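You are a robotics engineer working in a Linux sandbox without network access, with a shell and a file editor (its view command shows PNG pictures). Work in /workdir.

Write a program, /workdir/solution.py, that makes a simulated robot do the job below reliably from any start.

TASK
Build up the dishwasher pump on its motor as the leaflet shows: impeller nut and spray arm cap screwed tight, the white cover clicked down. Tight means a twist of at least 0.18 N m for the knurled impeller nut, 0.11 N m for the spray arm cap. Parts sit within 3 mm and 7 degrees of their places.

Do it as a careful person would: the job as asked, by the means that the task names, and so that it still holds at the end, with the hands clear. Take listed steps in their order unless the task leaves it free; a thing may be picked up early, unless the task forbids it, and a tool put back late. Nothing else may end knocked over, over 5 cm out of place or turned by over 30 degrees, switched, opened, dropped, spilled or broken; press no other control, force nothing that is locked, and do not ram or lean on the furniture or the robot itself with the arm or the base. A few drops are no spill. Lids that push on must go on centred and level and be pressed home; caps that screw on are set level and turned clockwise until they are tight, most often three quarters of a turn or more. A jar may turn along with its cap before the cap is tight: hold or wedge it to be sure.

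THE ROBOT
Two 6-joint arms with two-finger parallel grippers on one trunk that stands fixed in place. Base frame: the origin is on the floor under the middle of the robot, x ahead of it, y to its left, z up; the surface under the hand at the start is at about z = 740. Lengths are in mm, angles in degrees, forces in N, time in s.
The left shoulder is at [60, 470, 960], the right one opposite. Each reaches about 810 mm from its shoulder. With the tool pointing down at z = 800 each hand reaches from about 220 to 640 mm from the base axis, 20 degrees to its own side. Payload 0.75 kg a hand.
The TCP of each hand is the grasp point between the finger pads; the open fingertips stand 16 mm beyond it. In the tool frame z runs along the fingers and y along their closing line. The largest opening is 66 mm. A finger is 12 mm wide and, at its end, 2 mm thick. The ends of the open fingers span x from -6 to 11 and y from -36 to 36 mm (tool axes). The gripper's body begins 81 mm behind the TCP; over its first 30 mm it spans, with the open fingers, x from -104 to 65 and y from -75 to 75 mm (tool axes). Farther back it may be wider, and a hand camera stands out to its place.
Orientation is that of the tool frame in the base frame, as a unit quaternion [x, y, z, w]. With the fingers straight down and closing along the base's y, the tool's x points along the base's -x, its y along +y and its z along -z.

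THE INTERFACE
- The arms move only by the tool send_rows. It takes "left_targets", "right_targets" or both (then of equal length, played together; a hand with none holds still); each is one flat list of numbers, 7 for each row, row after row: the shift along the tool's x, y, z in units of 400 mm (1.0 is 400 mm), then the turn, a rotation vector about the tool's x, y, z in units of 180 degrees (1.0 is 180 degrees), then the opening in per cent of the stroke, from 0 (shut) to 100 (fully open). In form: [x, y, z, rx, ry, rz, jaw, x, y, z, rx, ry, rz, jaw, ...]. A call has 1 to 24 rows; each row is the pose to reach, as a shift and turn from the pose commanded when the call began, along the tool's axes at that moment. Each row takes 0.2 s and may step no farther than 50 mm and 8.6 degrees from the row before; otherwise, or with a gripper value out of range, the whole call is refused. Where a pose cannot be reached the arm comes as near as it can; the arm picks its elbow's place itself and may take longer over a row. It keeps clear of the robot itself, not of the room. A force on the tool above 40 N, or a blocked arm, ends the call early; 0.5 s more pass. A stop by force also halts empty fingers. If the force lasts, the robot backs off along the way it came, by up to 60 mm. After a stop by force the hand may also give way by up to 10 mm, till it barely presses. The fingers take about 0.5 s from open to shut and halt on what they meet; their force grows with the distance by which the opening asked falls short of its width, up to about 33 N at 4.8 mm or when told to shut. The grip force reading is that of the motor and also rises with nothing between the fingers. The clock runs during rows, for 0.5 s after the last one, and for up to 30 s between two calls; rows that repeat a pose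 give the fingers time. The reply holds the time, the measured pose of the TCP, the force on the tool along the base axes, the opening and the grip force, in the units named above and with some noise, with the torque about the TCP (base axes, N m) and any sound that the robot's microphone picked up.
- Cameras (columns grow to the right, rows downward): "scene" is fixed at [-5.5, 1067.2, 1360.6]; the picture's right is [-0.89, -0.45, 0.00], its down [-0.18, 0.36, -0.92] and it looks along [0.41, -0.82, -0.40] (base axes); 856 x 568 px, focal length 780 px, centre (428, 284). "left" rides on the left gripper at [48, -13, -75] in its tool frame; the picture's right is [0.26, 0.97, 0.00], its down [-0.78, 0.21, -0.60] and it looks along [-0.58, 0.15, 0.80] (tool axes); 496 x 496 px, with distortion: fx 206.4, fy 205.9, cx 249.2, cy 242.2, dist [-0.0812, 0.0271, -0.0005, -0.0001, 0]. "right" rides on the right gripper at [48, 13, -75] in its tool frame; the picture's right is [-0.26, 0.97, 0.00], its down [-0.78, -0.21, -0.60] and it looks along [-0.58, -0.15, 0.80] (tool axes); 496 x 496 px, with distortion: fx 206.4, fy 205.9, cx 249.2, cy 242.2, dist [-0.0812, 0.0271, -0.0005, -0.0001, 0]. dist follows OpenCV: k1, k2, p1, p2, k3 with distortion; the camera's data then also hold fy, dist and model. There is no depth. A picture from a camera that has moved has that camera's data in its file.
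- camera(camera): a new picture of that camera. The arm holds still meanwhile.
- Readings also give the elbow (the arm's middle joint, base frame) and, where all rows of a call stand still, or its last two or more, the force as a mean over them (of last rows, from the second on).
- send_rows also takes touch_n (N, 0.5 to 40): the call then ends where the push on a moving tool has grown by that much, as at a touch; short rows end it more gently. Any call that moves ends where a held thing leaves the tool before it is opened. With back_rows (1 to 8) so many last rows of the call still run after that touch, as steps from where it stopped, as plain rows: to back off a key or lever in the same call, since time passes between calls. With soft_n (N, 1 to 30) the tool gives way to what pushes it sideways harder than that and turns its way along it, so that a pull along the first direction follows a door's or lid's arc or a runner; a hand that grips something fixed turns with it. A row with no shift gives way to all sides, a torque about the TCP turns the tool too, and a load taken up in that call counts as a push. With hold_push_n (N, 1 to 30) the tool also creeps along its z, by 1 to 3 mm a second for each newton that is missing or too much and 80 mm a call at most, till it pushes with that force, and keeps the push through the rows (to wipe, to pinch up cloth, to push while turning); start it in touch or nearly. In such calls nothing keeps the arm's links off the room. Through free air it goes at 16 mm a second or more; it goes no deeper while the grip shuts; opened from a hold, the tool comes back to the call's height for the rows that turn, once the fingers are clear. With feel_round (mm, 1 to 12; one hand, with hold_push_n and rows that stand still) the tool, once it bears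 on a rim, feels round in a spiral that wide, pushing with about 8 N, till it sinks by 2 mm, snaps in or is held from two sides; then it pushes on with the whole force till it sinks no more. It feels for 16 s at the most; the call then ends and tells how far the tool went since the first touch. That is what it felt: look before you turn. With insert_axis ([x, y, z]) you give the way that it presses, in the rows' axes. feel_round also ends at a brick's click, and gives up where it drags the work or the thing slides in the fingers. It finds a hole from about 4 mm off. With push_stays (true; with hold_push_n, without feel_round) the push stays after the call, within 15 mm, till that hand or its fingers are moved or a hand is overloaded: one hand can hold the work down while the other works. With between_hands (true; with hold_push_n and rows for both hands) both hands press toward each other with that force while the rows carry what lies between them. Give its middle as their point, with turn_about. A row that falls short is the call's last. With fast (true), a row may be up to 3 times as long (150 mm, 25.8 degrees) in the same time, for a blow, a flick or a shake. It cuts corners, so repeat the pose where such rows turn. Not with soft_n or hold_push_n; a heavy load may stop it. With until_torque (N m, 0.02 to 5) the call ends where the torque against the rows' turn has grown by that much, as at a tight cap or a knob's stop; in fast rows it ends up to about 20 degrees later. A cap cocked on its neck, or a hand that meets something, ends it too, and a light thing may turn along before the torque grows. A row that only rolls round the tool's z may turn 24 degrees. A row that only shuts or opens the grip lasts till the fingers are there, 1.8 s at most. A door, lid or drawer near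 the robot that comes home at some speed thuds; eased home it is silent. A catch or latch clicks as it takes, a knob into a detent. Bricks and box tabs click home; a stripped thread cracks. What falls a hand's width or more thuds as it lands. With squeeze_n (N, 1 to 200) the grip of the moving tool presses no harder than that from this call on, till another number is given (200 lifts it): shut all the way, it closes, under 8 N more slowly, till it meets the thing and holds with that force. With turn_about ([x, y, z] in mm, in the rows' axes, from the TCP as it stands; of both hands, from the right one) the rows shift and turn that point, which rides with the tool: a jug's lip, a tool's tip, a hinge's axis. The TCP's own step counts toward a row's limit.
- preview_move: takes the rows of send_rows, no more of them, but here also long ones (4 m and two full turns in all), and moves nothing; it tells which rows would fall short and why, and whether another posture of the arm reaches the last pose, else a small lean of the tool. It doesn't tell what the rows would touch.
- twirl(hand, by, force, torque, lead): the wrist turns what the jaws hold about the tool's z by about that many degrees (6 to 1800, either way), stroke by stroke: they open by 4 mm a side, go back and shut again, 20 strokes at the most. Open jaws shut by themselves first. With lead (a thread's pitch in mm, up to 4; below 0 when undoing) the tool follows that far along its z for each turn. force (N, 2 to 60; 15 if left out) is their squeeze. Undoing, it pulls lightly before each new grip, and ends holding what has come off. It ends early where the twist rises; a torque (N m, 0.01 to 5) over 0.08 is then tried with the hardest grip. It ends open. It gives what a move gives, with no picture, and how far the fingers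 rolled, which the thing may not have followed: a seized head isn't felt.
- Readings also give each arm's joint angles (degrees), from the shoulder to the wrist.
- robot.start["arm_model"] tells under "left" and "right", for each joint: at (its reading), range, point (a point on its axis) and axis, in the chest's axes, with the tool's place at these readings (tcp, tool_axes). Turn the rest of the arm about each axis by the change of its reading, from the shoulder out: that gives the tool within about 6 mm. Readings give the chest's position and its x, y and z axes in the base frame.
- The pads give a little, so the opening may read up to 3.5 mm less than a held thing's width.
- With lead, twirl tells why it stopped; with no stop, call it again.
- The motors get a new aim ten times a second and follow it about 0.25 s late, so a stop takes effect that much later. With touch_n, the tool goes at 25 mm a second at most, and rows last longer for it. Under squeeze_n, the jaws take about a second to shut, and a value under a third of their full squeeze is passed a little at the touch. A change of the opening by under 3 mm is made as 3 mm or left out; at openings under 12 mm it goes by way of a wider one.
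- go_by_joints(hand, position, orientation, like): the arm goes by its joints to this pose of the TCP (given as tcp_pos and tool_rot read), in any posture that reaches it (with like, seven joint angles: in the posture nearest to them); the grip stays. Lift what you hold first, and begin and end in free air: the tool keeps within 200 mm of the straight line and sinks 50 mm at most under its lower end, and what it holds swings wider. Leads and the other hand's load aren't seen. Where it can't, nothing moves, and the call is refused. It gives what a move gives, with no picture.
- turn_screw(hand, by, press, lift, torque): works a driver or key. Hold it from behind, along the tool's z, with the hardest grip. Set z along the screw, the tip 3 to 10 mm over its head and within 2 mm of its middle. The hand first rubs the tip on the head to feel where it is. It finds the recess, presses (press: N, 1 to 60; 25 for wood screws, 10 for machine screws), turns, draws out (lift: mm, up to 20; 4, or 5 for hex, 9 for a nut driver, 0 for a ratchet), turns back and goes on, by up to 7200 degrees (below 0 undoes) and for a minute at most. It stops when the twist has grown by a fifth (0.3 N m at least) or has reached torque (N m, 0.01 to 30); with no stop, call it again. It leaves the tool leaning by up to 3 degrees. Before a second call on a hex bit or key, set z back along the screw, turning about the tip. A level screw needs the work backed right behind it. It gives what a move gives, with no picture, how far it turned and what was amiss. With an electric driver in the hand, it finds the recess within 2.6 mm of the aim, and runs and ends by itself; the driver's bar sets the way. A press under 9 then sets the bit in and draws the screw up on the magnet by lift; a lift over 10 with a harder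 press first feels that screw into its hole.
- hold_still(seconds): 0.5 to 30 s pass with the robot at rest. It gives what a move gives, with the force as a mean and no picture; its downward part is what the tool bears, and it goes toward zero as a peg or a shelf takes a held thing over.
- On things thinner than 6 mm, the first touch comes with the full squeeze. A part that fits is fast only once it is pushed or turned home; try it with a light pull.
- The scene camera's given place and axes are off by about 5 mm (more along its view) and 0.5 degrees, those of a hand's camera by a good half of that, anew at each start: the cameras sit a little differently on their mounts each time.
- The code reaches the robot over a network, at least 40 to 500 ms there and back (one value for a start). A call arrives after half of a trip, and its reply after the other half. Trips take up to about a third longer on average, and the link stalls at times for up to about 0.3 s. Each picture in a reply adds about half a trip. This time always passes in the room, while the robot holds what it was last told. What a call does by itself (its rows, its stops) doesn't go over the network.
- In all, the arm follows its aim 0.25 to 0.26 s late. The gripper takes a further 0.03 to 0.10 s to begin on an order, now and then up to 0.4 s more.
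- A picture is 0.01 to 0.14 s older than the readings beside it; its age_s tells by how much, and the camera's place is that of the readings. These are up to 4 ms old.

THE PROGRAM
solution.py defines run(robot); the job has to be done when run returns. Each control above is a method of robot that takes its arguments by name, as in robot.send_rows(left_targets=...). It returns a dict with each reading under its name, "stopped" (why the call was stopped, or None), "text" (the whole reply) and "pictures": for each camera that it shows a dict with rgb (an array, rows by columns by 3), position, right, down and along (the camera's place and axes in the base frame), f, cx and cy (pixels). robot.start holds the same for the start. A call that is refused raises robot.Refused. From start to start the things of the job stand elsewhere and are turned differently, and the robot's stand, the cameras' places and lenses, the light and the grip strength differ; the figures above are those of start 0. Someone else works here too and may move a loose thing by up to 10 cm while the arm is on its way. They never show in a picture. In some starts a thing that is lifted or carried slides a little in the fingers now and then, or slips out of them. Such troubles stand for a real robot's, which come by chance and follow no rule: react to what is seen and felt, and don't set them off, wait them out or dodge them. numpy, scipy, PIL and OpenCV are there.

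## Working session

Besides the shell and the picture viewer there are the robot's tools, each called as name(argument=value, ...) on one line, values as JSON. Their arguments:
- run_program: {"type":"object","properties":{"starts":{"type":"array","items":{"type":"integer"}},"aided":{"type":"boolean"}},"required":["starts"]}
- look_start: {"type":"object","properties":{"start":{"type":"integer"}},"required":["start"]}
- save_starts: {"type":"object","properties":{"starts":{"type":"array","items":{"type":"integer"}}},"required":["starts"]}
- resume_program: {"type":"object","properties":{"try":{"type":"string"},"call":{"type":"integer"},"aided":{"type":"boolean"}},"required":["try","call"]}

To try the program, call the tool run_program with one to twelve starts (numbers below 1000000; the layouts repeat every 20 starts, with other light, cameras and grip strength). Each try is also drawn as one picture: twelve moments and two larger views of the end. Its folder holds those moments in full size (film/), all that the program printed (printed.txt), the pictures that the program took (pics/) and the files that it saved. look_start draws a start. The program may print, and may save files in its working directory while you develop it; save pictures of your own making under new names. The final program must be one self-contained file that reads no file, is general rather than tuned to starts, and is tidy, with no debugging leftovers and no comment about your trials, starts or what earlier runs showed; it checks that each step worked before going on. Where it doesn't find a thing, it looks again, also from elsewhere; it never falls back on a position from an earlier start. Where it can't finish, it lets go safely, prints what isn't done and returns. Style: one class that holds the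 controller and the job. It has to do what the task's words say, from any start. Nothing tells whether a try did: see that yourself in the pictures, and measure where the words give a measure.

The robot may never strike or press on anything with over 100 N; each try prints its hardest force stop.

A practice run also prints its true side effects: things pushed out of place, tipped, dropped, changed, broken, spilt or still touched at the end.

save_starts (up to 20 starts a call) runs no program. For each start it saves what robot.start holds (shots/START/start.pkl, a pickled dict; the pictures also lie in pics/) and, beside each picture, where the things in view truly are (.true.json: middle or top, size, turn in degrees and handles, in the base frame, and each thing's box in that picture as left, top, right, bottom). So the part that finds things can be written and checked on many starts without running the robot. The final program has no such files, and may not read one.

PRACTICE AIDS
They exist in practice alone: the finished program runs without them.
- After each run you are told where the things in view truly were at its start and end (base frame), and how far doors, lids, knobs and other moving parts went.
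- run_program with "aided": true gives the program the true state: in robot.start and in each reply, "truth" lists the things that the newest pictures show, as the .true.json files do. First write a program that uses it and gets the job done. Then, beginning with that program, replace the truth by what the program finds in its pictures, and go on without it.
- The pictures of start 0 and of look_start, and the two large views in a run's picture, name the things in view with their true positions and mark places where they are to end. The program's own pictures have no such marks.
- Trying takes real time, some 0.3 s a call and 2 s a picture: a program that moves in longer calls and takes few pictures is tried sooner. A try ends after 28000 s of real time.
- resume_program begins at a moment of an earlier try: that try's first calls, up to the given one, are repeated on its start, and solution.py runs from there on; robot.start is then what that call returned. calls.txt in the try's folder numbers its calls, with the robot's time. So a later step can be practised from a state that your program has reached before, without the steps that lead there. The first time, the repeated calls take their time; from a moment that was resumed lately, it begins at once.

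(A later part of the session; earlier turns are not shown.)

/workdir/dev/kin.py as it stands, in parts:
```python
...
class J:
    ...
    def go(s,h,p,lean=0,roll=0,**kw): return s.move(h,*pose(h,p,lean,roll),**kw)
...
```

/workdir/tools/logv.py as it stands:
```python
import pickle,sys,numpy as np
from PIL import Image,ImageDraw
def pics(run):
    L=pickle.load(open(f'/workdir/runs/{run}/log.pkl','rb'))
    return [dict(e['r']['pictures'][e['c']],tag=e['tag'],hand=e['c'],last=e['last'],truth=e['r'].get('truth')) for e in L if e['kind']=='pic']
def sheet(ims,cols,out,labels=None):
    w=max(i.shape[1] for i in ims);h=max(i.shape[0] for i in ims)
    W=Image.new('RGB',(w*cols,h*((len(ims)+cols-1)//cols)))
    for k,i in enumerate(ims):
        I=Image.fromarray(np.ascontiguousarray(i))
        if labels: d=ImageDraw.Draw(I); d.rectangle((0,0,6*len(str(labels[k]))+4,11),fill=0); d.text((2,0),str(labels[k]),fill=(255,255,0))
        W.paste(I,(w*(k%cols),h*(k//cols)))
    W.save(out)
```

run_program(starts=[8], aided=true)

```text
start 8: the program ran to its end; ended at 126 s after 60 calls; force stops 0; side effects: none; picture: runs/016_start8/film.png
truly, at the start (base frame, mm): dishwasher pump motor middle [372.0, 11.0, 801.0], turned -97.0 degrees; shaft seal middle [321.0, 179.0, 748.0], turned -92.0 degrees; green drain impeller middle [391.0, 270.0, 758.0], turned -63.0 degrees; pump plate middle [366.0, 398.0, 750.0], turned -50.0 degrees; brass washer middle [391.0, 177.0, 748.0], turned -92.0 degrees; blue wash impeller middle [476.0, 205.0, 754.0], turned -92.0 degrees; mesh filter middle [510.0, 354.0, 766.0], turned -92.0 degrees; red bearing ring middle [373.0, -165.0, 748.0], turned -91.0 degrees; red bearing ring middle [322.0, -278.0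, 748.0], turned 25.0 degrees; spray arm middle [399.0, -351.0, 753.0], turned -1.0 degrees; knurled impeller nut middle [556.0, 203.0, 750.0], turned -92.0 degrees; pump cover middle [482.0, -208.0, 795.0], turned -91.0 degrees; spray arm cap middle [292.0, -204.0, 757.0], turned -91.0 degrees; spray arm tray middle [401.0, -266.0, 746.0], turned -91.0 degrees; wide pump tray middle [439.0, 291.0, 746.0], turned -92.0 degrees; pump leaflet middle [720.0, -2.0, 873.0], turned -90.0 degrees
truly, at the end (base frame, mm): dishwasher pump motor middle [435.0, 28.0, 801.0], turned -86.0 degrees; shaft seal middle [321.0, 179.0, 748.0], turned -92.0 degrees; green drain impeller middle [391.0, 270.0, 758.0], turned -63.0 degrees; pump plate middle [366.0, 398.0, 750.0], turned -50.0 degrees; brass washer middle [391.0, 177.0, 748.0], turned -92.0 degrees; blue wash impeller middle [476.0, 205.0, 754.0], turned -92.0 degrees; mesh filter middle [510.0, 354.0, 766.0], turned -92.0 degrees; red bearing ring middle [373.0, -165.0, 748.0], turned -91.0 degrees; red bearing ring middle [322.0, -278.0, 748.0], turned 25.0 degrees; spray arm middle [399.0, -351.0, 753.0], turned -1.0 degrees; knurled impeller nut middle [556.0, 203.0, 750.0], turned -92.0 degrees; pump cover middle [482.0, -208.0, 795.0], turned -91.0 degrees; spray arm cap middle [292.0, -204.0, 757.0], turned -91.0 degrees; wide pump tray middle [439.0, 291.0, 746.0], turned -92.0 degrees; spray arm tray middle [401.0, -266.0, 746.0], turned -91.0 degrees; pump leaflet middle [720.0, -2.0, 873.0], turned -90.0 degrees
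  [370.3  12.8 831.4] gap 9.8 31.5 F [1.4, 1.1, -0.7] motor [372.0, 11.0] z[740.0, 863.0] tilt0 yaw-97.0
  [389.4   1.1 825.1] gap 6.2 30.6 F [-15.8, 3.1, 7.7] motor [383.0, 10.0] z[740.0, 863.0] tilt0 yaw-95.0
  [444.8  11.3 824.2] gap 6.2 31.2 F [-17.6, -2.0, 6.2] motor [437.0, 20.0] z[740.0, 863.0] tilt0 yaw-91.0
  [507.8  17.  823.7] gap 6.1 31.0 F [-19.5, 0.7, 8.2] motor [499.0, 26.0] z[740.0, 863.0] tilt0 yaw-84.0
  [514.5  35.7 823.8] gap 6.1 31.0 F [3.9, -16.9, -0.6] motor [506.0, 44.0] z[740.0, 863.0] tilt0 yaw-82.0
  [479.7  45.7 823.9] gap 6.1 30.2 F [15.0, -6.0, -0.2] motor [472.0, 54.0] z[740.0, 863.0] tilt0 yaw-83.0
  [442.5  19.5 824.2] gap 6.1 31.2 F [11.2, 2.8, -0.4] motor [435.0, 28.0] z[740.0, 863.0] tilt0 yaw-86.0
  [439.7  22.4 880.7] gap 30.1 0.0 F [-0.2, -0.5, -1.6] motor [435.0, 28.0] z[740.0, 863.0] tilt0 yaw-86.0
1 830.9
STOP stopped in row 15 (left hand): the force on the tool changed by as much as was asked; the commanded pose now lies on the row's line, as far along as the tool got
1 832.4
1.5 841.2
1.5 840.1
STOP stopped in row 7 (left hand): the force on the tool changed by as much as was asked; the commanded pose now lies on the row's line, as far along as the tool got
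2 862.4
2 838.4
3 841.1
3 841.6
STOP stopped in row 11 (left hand): the force on the tool changed by as much as was asked; the commanded pose now lies on the row's line, as far along as the tool got
1 754.0 [-0.1, -0.2, 4.0]
STOP stopped in row 13 (left hand): the force on the tool changed by as much as was asked; the commanded pose now lies on the row's line, as far along as the tool got
2 754.1 [-1.7, 2.7, -0.2]
STOP stopped in row 7 (left hand): the force on the tool changed by as much as was asked; the commanded pose now lies on the row's line, as far along as the tool got
3 756.6 [0.4, -0.6, -0.4]
STOP stopped in row 12 (left hand): the force on the tool changed by as much as was asked; the commanded pose now lies on the row's line, as far along as the tool got
5 753.9 [0.0, 0.6, 0.1]
```

```bash
cd /workdir
cat > dev/rec.py <<'E'
import pickle
class Rec:
    "wraps the robot, records every reply"
    def __init__(s,r): s._r=r; s.start=r.start; s.Refused=r.Refused; s.log=[('start',{},r.start)]
    def __getattr__(s,n):
        f=getattr(s._r,n)
        def g(**kw):
            r=f(**kw); s.log.append((n,kw,r)); return r
        return g
    def save(s): pickle.dump(s.log,open('rec.pkl','wb'))
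E
python - <<'E'
import pickle,numpy as np
for s in range(20):
    S=pickle.load(open(f'/workdir/shots/{s}/start.pkl','rb'))
    if s==0: print(S.keys()); print({k:v for k,v in S['pictures']['left'].items() if k!='rgb'}); print(S['arm_model']['left'])
    print(S['chest position'],S['left_tcp_pos'],S['right_tcp_pos'],S['pictures']['left']['f'],S['pictures']['left']['rgb'].shape) if s%3==0 else 0
E
df -h /workdir | tail -1
cat > solution.py <<'E'
import sys; sys.path.insert(0,'/workdir/dev')
from kin import *; from rec import Rec
def run(robot):
    robot=Rec(robot); j=J(robot); j.verbose=False
    for h,s in(('left',1),('right',-1)):
        for x,y,z,lean in ((380,100,960,0),(540,130,980,15),(560,380,980,0),(380,400,960,0),(330,420,1000,10)):
            j.go(h,[x,s*y,z],lean,step=40,hold=1)
            robot.camera(camera=h)
    robot.save()
E
```

```text
dict_keys(['stopped', 'text', 'clock', 'left_tcp_pos', 'left_tool_rot', 'left_contact_force', 'left_wrist_torque', 'left_finger_gap', 'left_grasp_force', 'left_joint angles', 'left_elbow', 'right_tcp_pos', 'right_tool_rot', 'right_contact_force', 'right_wrist_torque', 'right_finger_gap', 'right_grasp_force', 'right_joint angles', 'right_elbow', 'chest position', 'chest axes', 'pictures', 'arm_model'])
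{'position': array([ 274.6,  132.6, 1098.9]), 'right': array([-0.2555,  0.9668,  0.0116]), 'down': array([0.7815, 0.1994, 0.5912]), 'along': array([ 0.5692,  0.1601, -0.8064]), 'f': 206.4, 'cx': 249.2, 'cy': 242.2, 'fy': 205.9, 'dist': array([-0.0812,  0.0271, -0.0005, -0.0001,  0.    ]), 'model': 'radial', 'age_s': 0.048}
{'at': [50.93, 11.89, 0.0, 81.35, 0.04, 87.52, 50.83], 'range': [[-175.0, 175.0], [-104.0, 70.0], [0.0, 0.0], [2.0, 178.0], [-175.0, 175.0], [-105.0, 126.0], [-175.0, 175.0]], 'point': [[60.0, 470.0, -48.0], [60.0, 470.0, 0.0], [60.0, 470.0, 0.0], [135.7, 376.8, 281.3], [261.5, 221.7, 270.0], [324.4, 144.2, 264.3], [323.5, 145.3, 159.6]], 'axis': [[0.0, 0.0, -1.0], [0.7764, 0.6302, 0.0], [0.0, 0.0, 0.0], [0.7764, 0.6302, 0.0], [-0.6292, 0.7752, 0.0565], [0.7764, 0.6302, -0.0007], [0.009, -0.0099, 0.9999]], 'slides': [False, False, False, False, False, False, False], 'tcp': [322.7, 146.2, 64.6], 'tool_axes': [[-1.0, 0.001, 0.0082], [0.0011, 1.0, 0.0099], [-0.0082, 0.0099, -0.9999]]}
[0.0, 0.0, 960.0] [322.7, 146.1, 1024.9] [327.5, -134.6, 1041.8] 206.4 (496, 496, 3)
[-0.1, 0.1, 959.9] [315.3, 162.5, 1094.7] [275.0, -91.3, 1060.7] 206.4 (496, 496, 3)
[-0.1, 0.0, 960.0] [294.0, 198.2, 1097.0] [351.2, -45.6, 991.6] 206.4 (496, 496, 3)
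[-0.1, 0.2, 960.1] [344.8, 81.7, 1026.0] [340.0, -243.8, 1044.4] 206.4 (496, 496, 3)
[0.0, -0.1, 960.0] [333.0, 121.1, 1006.4] [264.7, -118.1, 1085.2] 206.4 (496, 496, 3)
[0.1, -0.0, 960.0] [408.3, 287.1, 1038.3] [275.1, -90.2, 1060.8] 206.4 (496, 496, 3)
[-0.1, 0.0, 960.2] [285.1, 54.3, 1063.5] [366.4, -201.4, 1039.8] 206.4 (496, 496, 3)
/dev/vda        252G  1.8G   80G   3% /
```

run_program(starts=[20,21,22,23,24,25,26,27,28,29], aided=true)

```text
start 20: the program ran to its end; ended at 30 s after 20 calls; force stops 0; side effects: none; picture: runs/017_start20/film.png
truly, at the start (base frame, mm): dishwasher pump motor middle [613.0, -53.0, 801.0], turned 12.0 degrees; shaft seal middle [410.0, 107.0, 748.0], turned -90.0 degrees; green drain impeller middle [420.0, 187.0, 758.0], turned -90.0 degrees; pump plate middle [435.0, 297.0, 750.0], turned -90.0 degrees; brass washer middle [480.0, 107.0, 748.0], turned -90.0 degrees; blue wash impeller middle [565.0, 137.0, 754.0], turned -90.0 degrees; mesh filter middle [609.0, 304.0, 766.0], turned -16.0 degrees; red bearing ring middle [498.0, -249.0, 748.0], turned -89.0 degrees; red bearing ring middle [464.0, -352.0, 748.0], turned 59.0 degrees; spray arm middle [532.0, -434.0, 753.0], turned 1.0 degrees; knurled impeller nut middle [645.0, 137.0, 750.0], turned -90.0 degrees; pump cover middle [609.0, -287.0, 795.0], turned -89.0 degrees; spray arm cap middle [419.0, -291.0, 757.0], turned -89.0 degrees; wide pump tray middle [525.0, 222.0, 746.0], turned -90.0 degrees; spray arm tray middle [530.0, -349.0, 746.0], turned -89.0 degrees
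truly, at the end (base frame, mm): dishwasher pump motor middle [613.0, -53.0, 801.0], turned 12.0 degrees; shaft seal middle [410.0, 107.0, 748.0], turned -90.0 degrees; green drain impeller middle [420.0, 187.0, 758.0], turned -90.0 degrees; pump plate middle [435.0, 297.0, 750.0], turned -90.0 degrees; brass washer middle [480.0, 107.0, 748.0], turned -90.0 degrees; blue wash impeller middle [565.0, 137.0, 754.0], turned -90.0 degrees; mesh filter middle [609.0, 304.0, 766.0], turned -16.0 degrees; red bearing ring middle [498.0, -249.0, 748.0], turned -89.0 degrees; red bearing ring middle [464.0, -352.0, 748.0], turned 59.0 degrees; spray arm middle [532.0, -434.0, 753.0], turned 1.0 degrees; knurled impeller nut middle [645.0, 137.0, 750.0], turned -90.0 degrees; pump cover middle [609.0, -287.0, 795.0], turned -89.0 degrees; spray arm cap middle [419.0, -291.0, 757.0], turned -89.0 degrees; spray arm tray middle [530.0, -349.0, 746.0], turned -89.0 degrees; wide pump tray middle [525.0, 222.0, 746.0], turned -90.0 degrees; nylon bearing ring middle [655.0, 605.0, 744.0], turned -90.0 degrees

start 21: the program ran to its end; ended at 24 s after 20 calls; force stops 0; side effects: none; picture: runs/017_start21/film.png
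truly, at the start (base frame, mm): dishwasher pump motor middle [593.0, 70.0, 801.0], turned -84.0 degrees; shaft seal middle [410.0, 207.0, 748.0], turned -90.0 degrees; green drain impeller middle [420.0, 287.0, 758.0], turned -90.0 degrees; pump plate middle [447.0, 389.0, 750.0], turned -70.0 degrees; brass washer middle [480.0, 207.0, 748.0], turned -90.0 degrees; blue wash impeller middle [565.0, 237.0, 754.0], turned -90.0 degrees; mesh filter middle [595.0, 387.0, 766.0], turned -90.0 degrees; red bearing ring middle [503.0, -133.0, 748.0], turned -97.0 degrees; red bearing ring middle [409.0, -240.0, 748.0], turned 59.0 degrees; spray arm middle [511.0, -321.0, 753.0], turned -7.0 degrees; knurled impeller nut middle [645.0, 237.0, 750.0], turned -90.0 degrees; pump cover middle [607.0, -186.0, 795.0], turned -97.0 degrees; spray arm cap middle [419.0, -164.0, 757.0], turned -97.0 degrees; spray arm tray middle [521.0, -236.0, 746.0], turned -97.0 degrees; wide pump tray middle [525.0, 322.0, 746.0], turned -90.0 degrees
truly, at the end (base frame, mm): dishwasher pump motor middle [593.0, 70.0, 801.0], turned -84.0 degrees; shaft seal middle [410.0, 207.0, 748.0], turned -90.0 degrees; green drain impeller middle [420.0, 287.0, 758.0], turned -90.0 degrees; pump plate middle [447.0, 389.0, 750.0], turned -70.0 degrees; brass washer middle [480.0, 207.0, 748.0], turned -90.0 degrees; blue wash impeller middle [565.0, 237.0, 754.0], turned -90.0 degrees; mesh filter middle [595.0, 387.0, 766.0], turned -90.0 degrees; red bearing ring middle [503.0, -133.0, 748.0], turned -97.0 degrees; red bearing ring middle [409.0, -240.0, 748.0], turned 59.0 degrees; spray arm middle [511.0, -321.0, 753.0], turned -7.0 degrees; knurled impeller nut middle [645.0, 237.0,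 750.0], turned -90.0 degrees; pump cover middle [607.0, -186.0, 795.0], turned -97.0 degrees; spray arm cap middle [419.0, -164.0, 757.0], turned -97.0 degrees; wide pump tray middle [525.0, 322.0, 746.0], turned -90.0 degrees; spray arm tray middle [521.0, -236.0, 746.0], turned -97.0 degrees; ginger tin middle [485.0, -685.0, 778.0], turned -95.0 degrees

start 22: the program ran to its end; ended at 26 s after 20 calls; force stops 0; side effects: none; picture: runs/017_start22/film.png
truly, at the start (base frame, mm): dishwasher pump motor middle [407.0, -7.0, 801.0], turned 171.0 degrees; shaft seal middle [282.0, 160.0, 748.0], turned -96.0 degrees; green drain impeller middle [295.0, 248.0, 758.0], turned -60.0 degrees; pump plate middle [304.0, 367.0, 750.0], turned -155.0 degrees; brass washer middle [352.0, 153.0, 748.0], turned -96.0 degrees; blue wash impeller middle [439.0, 175.0, 754.0], turned -96.0 degrees; mesh filter middle [484.0, 322.0, 766.0], turned -96.0 degrees; red bearing ring middle [381.0, -192.0, 748.0], turned -87.0 degrees; red bearing ring middle [414.0, -306.0, 748.0], turned 17.0 degrees; spray arm middle [422.0, -375.0, 753.0], turned 3.0 degrees; knurled impeller nut middle [519.0, 167.0, 750.0], turned -96.0 degrees; pump cover middle [493.0, -225.0, 795.0], turned -87.0 degrees; spray arm cap middle [304.0, -236.0, 757.0], turned -87.0 degrees; spray arm tray middle [417.0, -290.0, 746.0], turned -87.0 degrees; wide pump tray middle [408.0, 264.0, 746.0], turned -96.0 degrees; pump leaflet middle [706.0, 44.0, 873.0], turned -90.0 degrees
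truly, at the end (base frame, mm): dishwasher pump motor middle [407.0, -7.0, 801.0], turned 171.0 degrees; shaft seal middle [282.0, 160.0, 748.0], turned -96.0 degrees; green drain impeller middle [295.0, 248.0, 758.0], turned -60.0 degrees; pump plate middle [304.0, 367.0, 750.0], turned -155.0 degrees; brass washer middle [352.0, 153.0, 748.0], turned -96.0 degrees; blue wash impeller middle [439.0, 175.0, 754.0], turned -96.0 degrees; mesh filter middle [484.0, 322.0, 766.0], turned -96.0 degrees; red bearing ring middle [381.0, -192.0, 748.0], turned -87.0 degrees; red bearing ring middle [414.0, -306.0, 748.0], turned 17.0 degrees; spray arm middle [422.0, -375.0, 753.0], turned 3.0 degrees; knurled impeller nut middle [519.0, 167.0, 750.0], turned -96.0 degrees; pump cover middle [493.0, -225.0, 795.0], turned -87.0 degrees; spray arm cap middle [304.0, -236.0, 757.0], turned -87.0 degrees; spray arm tray middle [417.0, -290.0, 746.0], turned -87.0 degrees; wide pump tray middle [408.0, 264.0, 746.0], turned -96.0 degrees; ginger tin middle [385.0, -735.0, 778.0], turned -95.0 degrees

start 23: the program ran to its end; ended at 27 s after 20 calls; force stops 0; side effects: none; picture: runs/017_start23/film.png
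truly, at the start (base frame, mm): dishwasher pump motor middle [474.0, 49.0, 801.0], turned 25.0 degrees; shaft seal middle [310.0, 207.0, 748.0], turned -90.0 degrees; green drain impeller middle [308.0, 295.0, 758.0], turned -109.0 degrees; pump plate middle [340.0, 411.0, 750.0], turned 39.0 degrees; brass washer middle [380.0, 207.0, 748.0], turned -90.0 degrees; blue wash impeller middle [465.0, 237.0, 754.0], turned -90.0 degrees; mesh filter middle [495.0, 387.0, 766.0], turned -90.0 degrees; red bearing ring middle [395.0, -127.0, 748.0], turned -90.0 degrees; red bearing ring middle [421.0, -409.0, 744.0], turned 161.0 degrees; spray arm middle [425.0, -312.0, 753.0], turned 0.0 degrees; knurled impeller nut middle [545.0, 237.0, 750.0], turned -90.0 degrees; pump cover middle [505.0, -167.0, 795.0], turned -90.0 degrees; spray arm cap middle [315.0, -167.0, 757.0], turned -90.0 degrees; spray arm tray middle [425.0, -227.0, 746.0], turned -90.0 degrees; wide pump tray middle [425.0, 322.0, 746.0], turned -90.0 degrees; pump leaflet middle [720.0, 48.0, 873.0], turned -90.0 degrees
truly, at the end (base frame, mm): dishwasher pump motor middle [474.0, 49.0, 801.0], turned 25.0 degrees; shaft seal middle [310.0, 207.0, 748.0], turned -90.0 degrees; green drain impeller middle [308.0, 295.0, 758.0], turned -109.0 degrees; pump plate middle [340.0, 411.0, 750.0], turned 39.0 degrees; brass washer middle [380.0, 207.0, 748.0], turned -90.0 degrees; blue wash impeller middle [465.0, 237.0, 754.0], turned -90.0 degrees; mesh filter middle [495.0, 387.0, 766.0], turned -90.0 degrees; red bearing ring middle [395.0, -127.0, 748.0], turned -90.0 degrees; red bearing ring middle [421.0, -409.0, 744.0], turned 161.0 degrees; spray arm middle [425.0, -312.0, 753.0], turned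 0.0 degrees; knurled impeller nut middle [545.0, 237.0, 750.0], turned -90.0 degrees; pump cover middle [505.0, -167.0, 795.0], turned -90.0 degrees; spray arm cap middle [315.0, -167.0, 757.0], turned -90.0 degrees; wide pump tray middle [425.0, 322.0, 746.0], turned -90.0 degrees; spray arm tray middle [425.0, -227.0, 746.0], turned -90.0 degrees; ginger tin middle [385.0, -685.0, 778.0], turned -95.0 degrees

start 24: the program ran to its end; ended at 21 s after 20 calls; force stops 0; side effects: none; picture: runs/017_start24/film.png
truly, at the start (base frame, mm): dishwasher pump motor middle [585.0, 112.0, 801.0], turned -6.0 degrees; shaft seal middle [416.0, 272.0, 748.0], turned -90.0 degrees; green drain impeller middle [427.0, 352.0, 758.0], turned -90.0 degrees; pump plate middle [455.0, 493.0, 750.0], turned 69.0 degrees; brass washer middle [486.0, 272.0, 748.0], turned -90.0 degrees; blue wash impeller middle [571.0, 301.0, 754.0], turned -90.0 degrees; mesh filter middle [629.0, 460.0, 766.0], turned 161.0 degrees; red bearing ring middle [493.0, -86.0, 748.0], turned -88.0 degrees; red bearing ring middle [495.0, -161.0, 748.0], turned -88.0 degrees; spray arm middle [528.0, -270.0, 753.0], turned 2.0 degrees; knurled impeller nut middle [651.0, 301.0, 750.0], turned -90.0 degrees; pump cover middle [604.0, -123.0, 795.0], turned -88.0 degrees; spray arm cap middle [414.0, -128.0, 757.0], turned -88.0 degrees; spray arm tray middle [526.0, -185.0, 746.0], turned -88.0 degrees; wide pump tray middle [532.0, 386.0, 746.0], turned -90.0 degrees
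truly, at the end (base frame, mm): dishwasher pump motor middle [585.0, 112.0, 801.0], turned -6.0 degrees; shaft seal middle [416.0, 272.0, 748.0], turned -90.0 degrees; green drain impeller middle [427.0, 352.0, 758.0], turned -90.0 degrees; pump plate middle [455.0, 493.0, 750.0], turned 69.0 degrees; blue wash impeller middle [571.0, 301.0, 754.0], turned -90.0 degrees; mesh filter middle [629.0, 460.0, 766.0], turned 161.0 degrees; red bearing ring middle [493.0, -86.0, 748.0], turned -88.0 degrees; red bearing ring middle [495.0, -161.0, 748.0], turned -88.0 degrees; spray arm middle [528.0, -270.0, 753.0], turned 2.0 degrees; knurled impeller nut middle [651.0, 301.0, 750.0], turned -90.0 degrees; pump cover middle [604.0, -123.0, 795.0], turned -88.0 degrees; spray arm cap middle [414.0, -128.0, 757.0], turned -88.0 degrees; wide pump tray middle [532.0, 386.0, 746.0], turned -90.0 degrees; ginger tin middle [485.0, -635.0, 778.0], turned -95.0 degrees; nutmeg tin middle [565.0, -635.0, 778.0], turned -84.0 degrees; spray arm tray middle [526.0, -185.0, 746.0], turned -88.0 degrees

start 25: the program ran to its end; ended at 19 s after 20 calls; force stops 0; side effects: none; picture: runs/017_start25/film.png
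truly, at the start (base frame, mm): dishwasher pump motor middle [461.0, -49.0, 801.0], turned 144.0 degrees; shaft seal middle [365.0, 116.0, 748.0], turned -90.0 degrees; green drain impeller middle [375.0, 196.0, 758.0], turned -90.0 degrees; pump plate middle [386.0, 334.0, 750.0], turned -164.0 degrees; brass washer middle [435.0, 116.0, 748.0], turned -90.0 degrees; blue wash impeller middle [520.0, 147.0, 754.0], turned -90.0 degrees; mesh filter middle [566.0, 304.0, 766.0], turned -58.0 degrees; red bearing ring middle [431.0, -248.0, 748.0], turned -91.0 degrees; red bearing ring middle [415.0, -373.0, 748.0], turned 89.0 degrees; spray arm middle [459.0, -433.0, 753.0], turned -1.0 degrees; knurled impeller nut middle [600.0, 147.0, 750.0], turned -90.0 degrees; pump cover middle [540.0, -289.0, 795.0], turned -91.0 degrees; spray arm cap middle [350.0, -287.0, 757.0], turned -91.0 degrees; wide pump tray middle [480.0, 231.0, 746.0], turned -90.0 degrees; spray arm tray middle [460.0, -348.0, 746.0], turned -91.0 degrees
truly, at the end (base frame, mm): dishwasher pump motor middle [461.0, -49.0, 801.0], turned 144.0 degrees; shaft seal middle [365.0, 116.0, 748.0], turned -90.0 degrees; green drain impeller middle [375.0, 196.0, 758.0], turned -90.0 degrees; pump plate middle [386.0, 334.0, 750.0], turned -164.0 degrees; brass washer middle [435.0, 116.0, 748.0], turned -90.0 degrees; mesh filter middle [566.0, 304.0, 766.0], turned -58.0 degrees; red bearing ring middle [431.0, -248.0, 748.0], turned -91.0 degrees; red bearing ring middle [415.0, -373.0, 748.0], turned 89.0 degrees; spray arm middle [459.0, -433.0, 753.0], turned -1.0 degrees; pump cover middle [540.0, -289.0, 795.0], turned -91.0 degrees; spray arm cap middle [350.0, -287.0, 757.0], turned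 -91.0 degrees; spray arm tray middle [460.0, -348.0, 746.0], turned -91.0 degrees; wide pump tray middle [480.0, 231.0, 746.0], turned -90.0 degrees; nylon bearing ring middle [605.0, 605.0, 744.0], turned -90.0 degrees; swivel spout middle [700.0, 505.0, 792.0], turned -90.0 degrees; ginger tin middle [435.0, -785.0, 778.0], turned -95.0 degrees

start 26: the program ran to its end; ended at 25 s after 20 calls; force stops 0; side effects: none; picture: runs/017_start26/film.png
truly, at the start (base frame, mm): dishwasher pump motor middle [444.0, 47.0, 801.0], turned -112.0 degrees; shaft seal middle [318.0, 221.0, 748.0], turned -90.0 degrees; green drain impeller middle [351.0, 294.0, 758.0], turned 59.0 degrees; pump plate middle [325.0, 427.0, 750.0], turned 42.0 degrees; brass washer middle [388.0, 221.0, 748.0], turned -90.0 degrees; blue wash impeller middle [473.0, 251.0, 754.0], turned -90.0 degrees; mesh filter middle [497.0, 418.0, 766.0], turned -32.0 degrees; red bearing ring middle [376.0, -141.0, 748.0], turned -87.0 degrees; red bearing ring middle [368.0, -258.0, 748.0], turned -174.0 degrees; spray arm middle [414.0, -324.0, 753.0], turned 3.0 degrees; knurled impeller nut middle [553.0, 251.0, 750.0], turned -90.0 degrees; pump cover middle [488.0, -176.0, 795.0], turned -87.0 degrees; spray arm cap middle [298.0, -184.0, 757.0], turned -87.0 degrees; spray arm tray middle [411.0, -239.0, 746.0], turned -87.0 degrees; wide pump tray middle [433.0, 336.0, 746.0], turned -90.0 degrees; pump leaflet middle [720.0, 48.0, 873.0], turned -90.0 degrees
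truly, at the end (base frame, mm): dishwasher pump motor middle [444.0, 47.0, 801.0], turned -112.0 degrees; shaft seal middle [318.0, 221.0, 748.0], turned -90.0 degrees; green drain impeller middle [351.0, 294.0, 758.0], turned 59.0 degrees; pump plate middle [325.0, 427.0, 750.0], turned 42.0 degrees; brass washer middle [388.0, 221.0, 748.0], turned -90.0 degrees; blue wash impeller middle [473.0, 251.0, 754.0], turned -90.0 degrees; mesh filter middle [497.0, 418.0, 766.0], turned -32.0 degrees; red bearing ring middle [376.0, -141.0, 748.0], turned -87.0 degrees; red bearing ring middle [368.0, -258.0, 748.0], turned -174.0 degrees; spray arm middle [414.0, -324.0, 753.0], turned 3.0 degrees; pump cover middle [488.0, -176.0, 795.0], turned -87.0 degrees; spray arm cap middle [298.0, -184.0, 757.0], turned -87.0 degrees; wide pump tray middle [433.0, 336.0, 746.0], turned -90.0 degrees; spray arm tray middle [411.0, -239.0, 746.0], turned -87.0 degrees; ginger tin middle [385.0, -685.0, 778.0], turned -95.0 degrees; nutmeg tin middle [465.0, -685.0, 778.0], turned -84.0 degrees

start 27: the program ran to its end; ended at 27 s after 20 calls; force stops 0; side effects: none; picture: runs/017_start27/film.png
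truly, at the start (base frame, mm): dishwasher pump motor middle [484.0, 35.0, 801.0], turned 83.0 degrees; shaft seal middle [326.0, 173.0, 748.0], turned -89.0 degrees; green drain impeller middle [358.0, 259.0, 758.0], turned -153.0 degrees; pump plate middle [331.0, 392.0, 750.0], turned 12.0 degrees; brass washer middle [396.0, 174.0, 748.0], turned -89.0 degrees; blue wash impeller middle [480.0, 205.0, 754.0], turned -89.0 degrees; mesh filter middle [529.0, 367.0, 766.0], turned 158.0 degrees; red bearing ring middle [391.0, -140.0, 748.0], turned -92.0 degrees; red bearing ring middle [375.0, -231.0, 748.0], turned 49.0 degrees; spray arm middle [416.0, -325.0, 753.0], turned -2.0 degrees; knurled impeller nut middle [560.0, 206.0, 750.0], turned -89.0 degrees; pump cover middle [500.0, -183.0, 795.0], turned -92.0 degrees; spray arm cap middle [310.0, -177.0, 757.0], turned -92.0 degrees; wide pump tray middle [440.0, 289.0, 746.0], turned -89.0 degrees; spray arm tray middle [418.0, -240.0, 746.0], turned -92.0 degrees; pump leaflet middle [720.0, 48.0, 873.0], turned -90.0 degrees
truly, at the end (base frame, mm): dishwasher pump motor middle [484.0, 35.0, 801.0], turned 83.0 degrees; shaft seal middle [326.0, 173.0, 748.0], turned -89.0 degrees; green drain impeller middle [358.0, 259.0, 758.0], turned -153.0 degrees; pump plate middle [331.0, 392.0, 750.0], turned 12.0 degrees; brass washer middle [396.0, 174.0, 748.0], turned -89.0 degrees; blue wash impeller middle [480.0, 205.0, 754.0], turned -89.0 degrees; mesh filter middle [529.0, 367.0, 766.0], turned 158.0 degrees; red bearing ring middle [391.0, -140.0, 748.0], turned -92.0 degrees; red bearing ring middle [375.0, -231.0, 748.0], turned 49.0 degrees; spray arm middle [416.0, -325.0, 753.0], turned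 -2.0 degrees; knurled impeller nut middle [560.0, 206.0, 750.0], turned -89.0 degrees; pump cover middle [500.0, -183.0, 795.0], turned -92.0 degrees; spray arm cap middle [310.0, -177.0, 757.0], turned -92.0 degrees; wide pump tray middle [440.0, 289.0, 746.0], turned -89.0 degrees; spray arm tray middle [418.0, -240.0, 746.0], turned -92.0 degrees; ginger tin middle [385.0, -685.0, 778.0], turned -95.0 degrees

start 28: the program ran to its end; ended at 20 s after 20 calls; force stops 0; side effects: none; picture: runs/017_start28/film.png
truly, at the start (base frame, mm): dishwasher pump motor middle [372.0, 11.0, 801.0], turned -97.0 degrees; shaft seal middle [321.0, 179.0, 748.0], turned -92.0 degrees; green drain impeller middle [391.0, 270.0, 758.0], turned -63.0 degrees; pump plate middle [366.0, 398.0, 750.0], turned -50.0 degrees; brass washer middle [391.0, 177.0, 748.0], turned -92.0 degrees; blue wash impeller middle [476.0, 205.0, 754.0], turned -92.0 degrees; mesh filter middle [510.0, 354.0, 766.0], turned -92.0 degrees; red bearing ring middle [373.0, -165.0, 748.0], turned -91.0 degrees; red bearing ring middle [322.0, -278.0, 748.0], turned 25.0 degrees; spray arm middle [399.0, -351.0, 753.0], turned -1.0 degrees; knurled impeller nut middle [556.0, 203.0, 750.0], turned -92.0 degrees; pump cover middle [482.0, -208.0, 795.0], turned -91.0 degrees; spray arm cap middle [292.0, -204.0, 757.0], turned -91.0 degrees; spray arm tray middle [401.0, -266.0, 746.0], turned -91.0 degrees; wide pump tray middle [439.0, 291.0, 746.0], turned -92.0 degrees
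truly, at the end (base frame, mm): dishwasher pump motor middle [372.0, 11.0, 801.0], turned -97.0 degrees; shaft seal middle [321.0, 179.0, 748.0], turned -92.0 degrees; green drain impeller middle [391.0, 270.0, 758.0], turned -63.0 degrees; pump plate middle [366.0, 398.0, 750.0], turned -50.0 degrees; brass washer middle [391.0, 177.0, 748.0], turned -92.0 degrees; blue wash impeller middle [476.0, 205.0, 754.0], turned -92.0 degrees; mesh filter middle [510.0, 354.0, 766.0], turned -92.0 degrees; red bearing ring middle [373.0, -165.0, 748.0], turned -91.0 degrees; red bearing ring middle [322.0, -278.0, 748.0], turned 25.0 degrees; spray arm middle [399.0, -351.0, 753.0], turned -1.0 degrees; knurled impeller nut middle [556.0, 203.0, 750.0], turned -92.0 degrees; pump cover middle [482.0, -208.0, 795.0], turned -91.0 degrees; spray arm cap middle [292.0, -204.0, 757.0], turned -91.0 degrees; wide pump tray middle [439.0, 291.0, 746.0], turned -92.0 degrees; spray arm tray middle [401.0, -266.0, 746.0], turned -91.0 degrees; ginger tin middle [385.0, -735.0, 778.0], turned -95.0 degrees

start 29: the program ran to its end; ended at 23 s after 20 calls; force stops 0; side effects: none; picture: runs/017_start29/film.png
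truly, at the start (base frame, mm): dishwasher pump motor middle [505.0, -94.0, 801.0], turned 87.0 degrees; shaft seal middle [365.0, 66.0, 748.0], turned -90.0 degrees; green drain impeller middle [391.0, 155.0, 758.0], turned -71.0 degrees; pump plate middle [381.0, 270.0, 750.0], turned 31.0 degrees; brass washer middle [435.0, 65.0, 748.0], turned -90.0 degrees; blue wash impeller middle [520.0, 95.0, 754.0], turned -90.0 degrees; mesh filter middle [552.0, 259.0, 766.0], turned 40.0 degrees; red bearing ring middle [435.0, -293.0, 748.0], turned -88.0 degrees; red bearing ring middle [408.0, -404.0, 748.0], turned 163.0 degrees; spray arm middle [471.0, -477.0, 753.0], turned 2.0 degrees; knurled impeller nut middle [600.0, 94.0, 750.0], turned -90.0 degrees; pump cover middle [547.0, -330.0, 795.0], turned -88.0 degrees; spray arm cap middle [357.0, -335.0, 757.0], turned -88.0 degrees; wide pump tray middle [481.0, 180.0, 746.0], turned -90.0 degrees; spray arm tray middle [468.0, -392.0, 746.0], turned -88.0 degrees
truly, at the end (base frame, mm): dishwasher pump motor middle [505.0, -94.0, 801.0], turned 87.0 degrees; shaft seal middle [365.0, 66.0, 748.0], turned -90.0 degrees; green drain impeller middle [391.0, 155.0, 758.0], turned -71.0 degrees; pump plate middle [381.0, 270.0, 750.0], turned 31.0 degrees; brass washer middle [435.0, 65.0, 748.0], turned -90.0 degrees; blue wash impeller middle [520.0, 95.0, 754.0], turned -90.0 degrees; mesh filter middle [552.0, 259.0, 766.0], turned 40.0 degrees; red bearing ring middle [435.0, -293.0, 748.0], turned -88.0 degrees; red bearing ring middle [408.0, -404.0, 748.0], turned 163.0 degrees; spray arm middle [471.0, -477.0, 753.0], turned 2.0 degrees; knurled impeller nut middle [600.0, 94.0, 750.0], turned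 -90.0 degrees; pump cover middle [547.0, -330.0, 795.0], turned -88.0 degrees; spray arm cap middle [357.0, -335.0, 757.0], turned -88.0 degrees; spray arm tray middle [468.0, -392.0, 746.0], turned -88.0 degrees; wide pump tray middle [481.0, 180.0, 746.0], turned -90.0 degrees; nylon bearing ring middle [605.0, 555.0, 744.0], turned -90.0 degrees
```

```bash
cd /workdir; cat >> tools/logv.py <<'E'
def rec(run):
    "pictures of a recorded run, each with the last readings"
    L=pickle.load(open(f'/workdir/runs/{run}/rec.pkl','rb')); out=[]; last=L[0][2]
    for i,(n,kw,r) in enumerate(L):
        if 'left_tcp_pos' in r: last=r
        for c,p in (r.get('pictures') or {}).items():
            if c!='scene' and n in('start','camera'): out.append(dict(p,hand=c,last=last,truth=r.get('truth'),call=i))
    return out
E
python - <<'E'
import sys; sys.path.insert(0,'/workdir/tools')
from logv import *; import cv2
ims=[]
for s,ks in((20,(0,2,3,4,5)),(24,(1,7,8,9,10)),(23,(2,4,7,9,10))):
    P=rec(f'017_start{s}'); ims+=[cv2.resize(P[k]['rgb'][::-1,::-1][130:],(372,274),interpolation=cv2.INTER_AREA) for k in ks]
sheet(ims,5,'/workdir/tmp/a.png')
E
```

```text
(no output)
```

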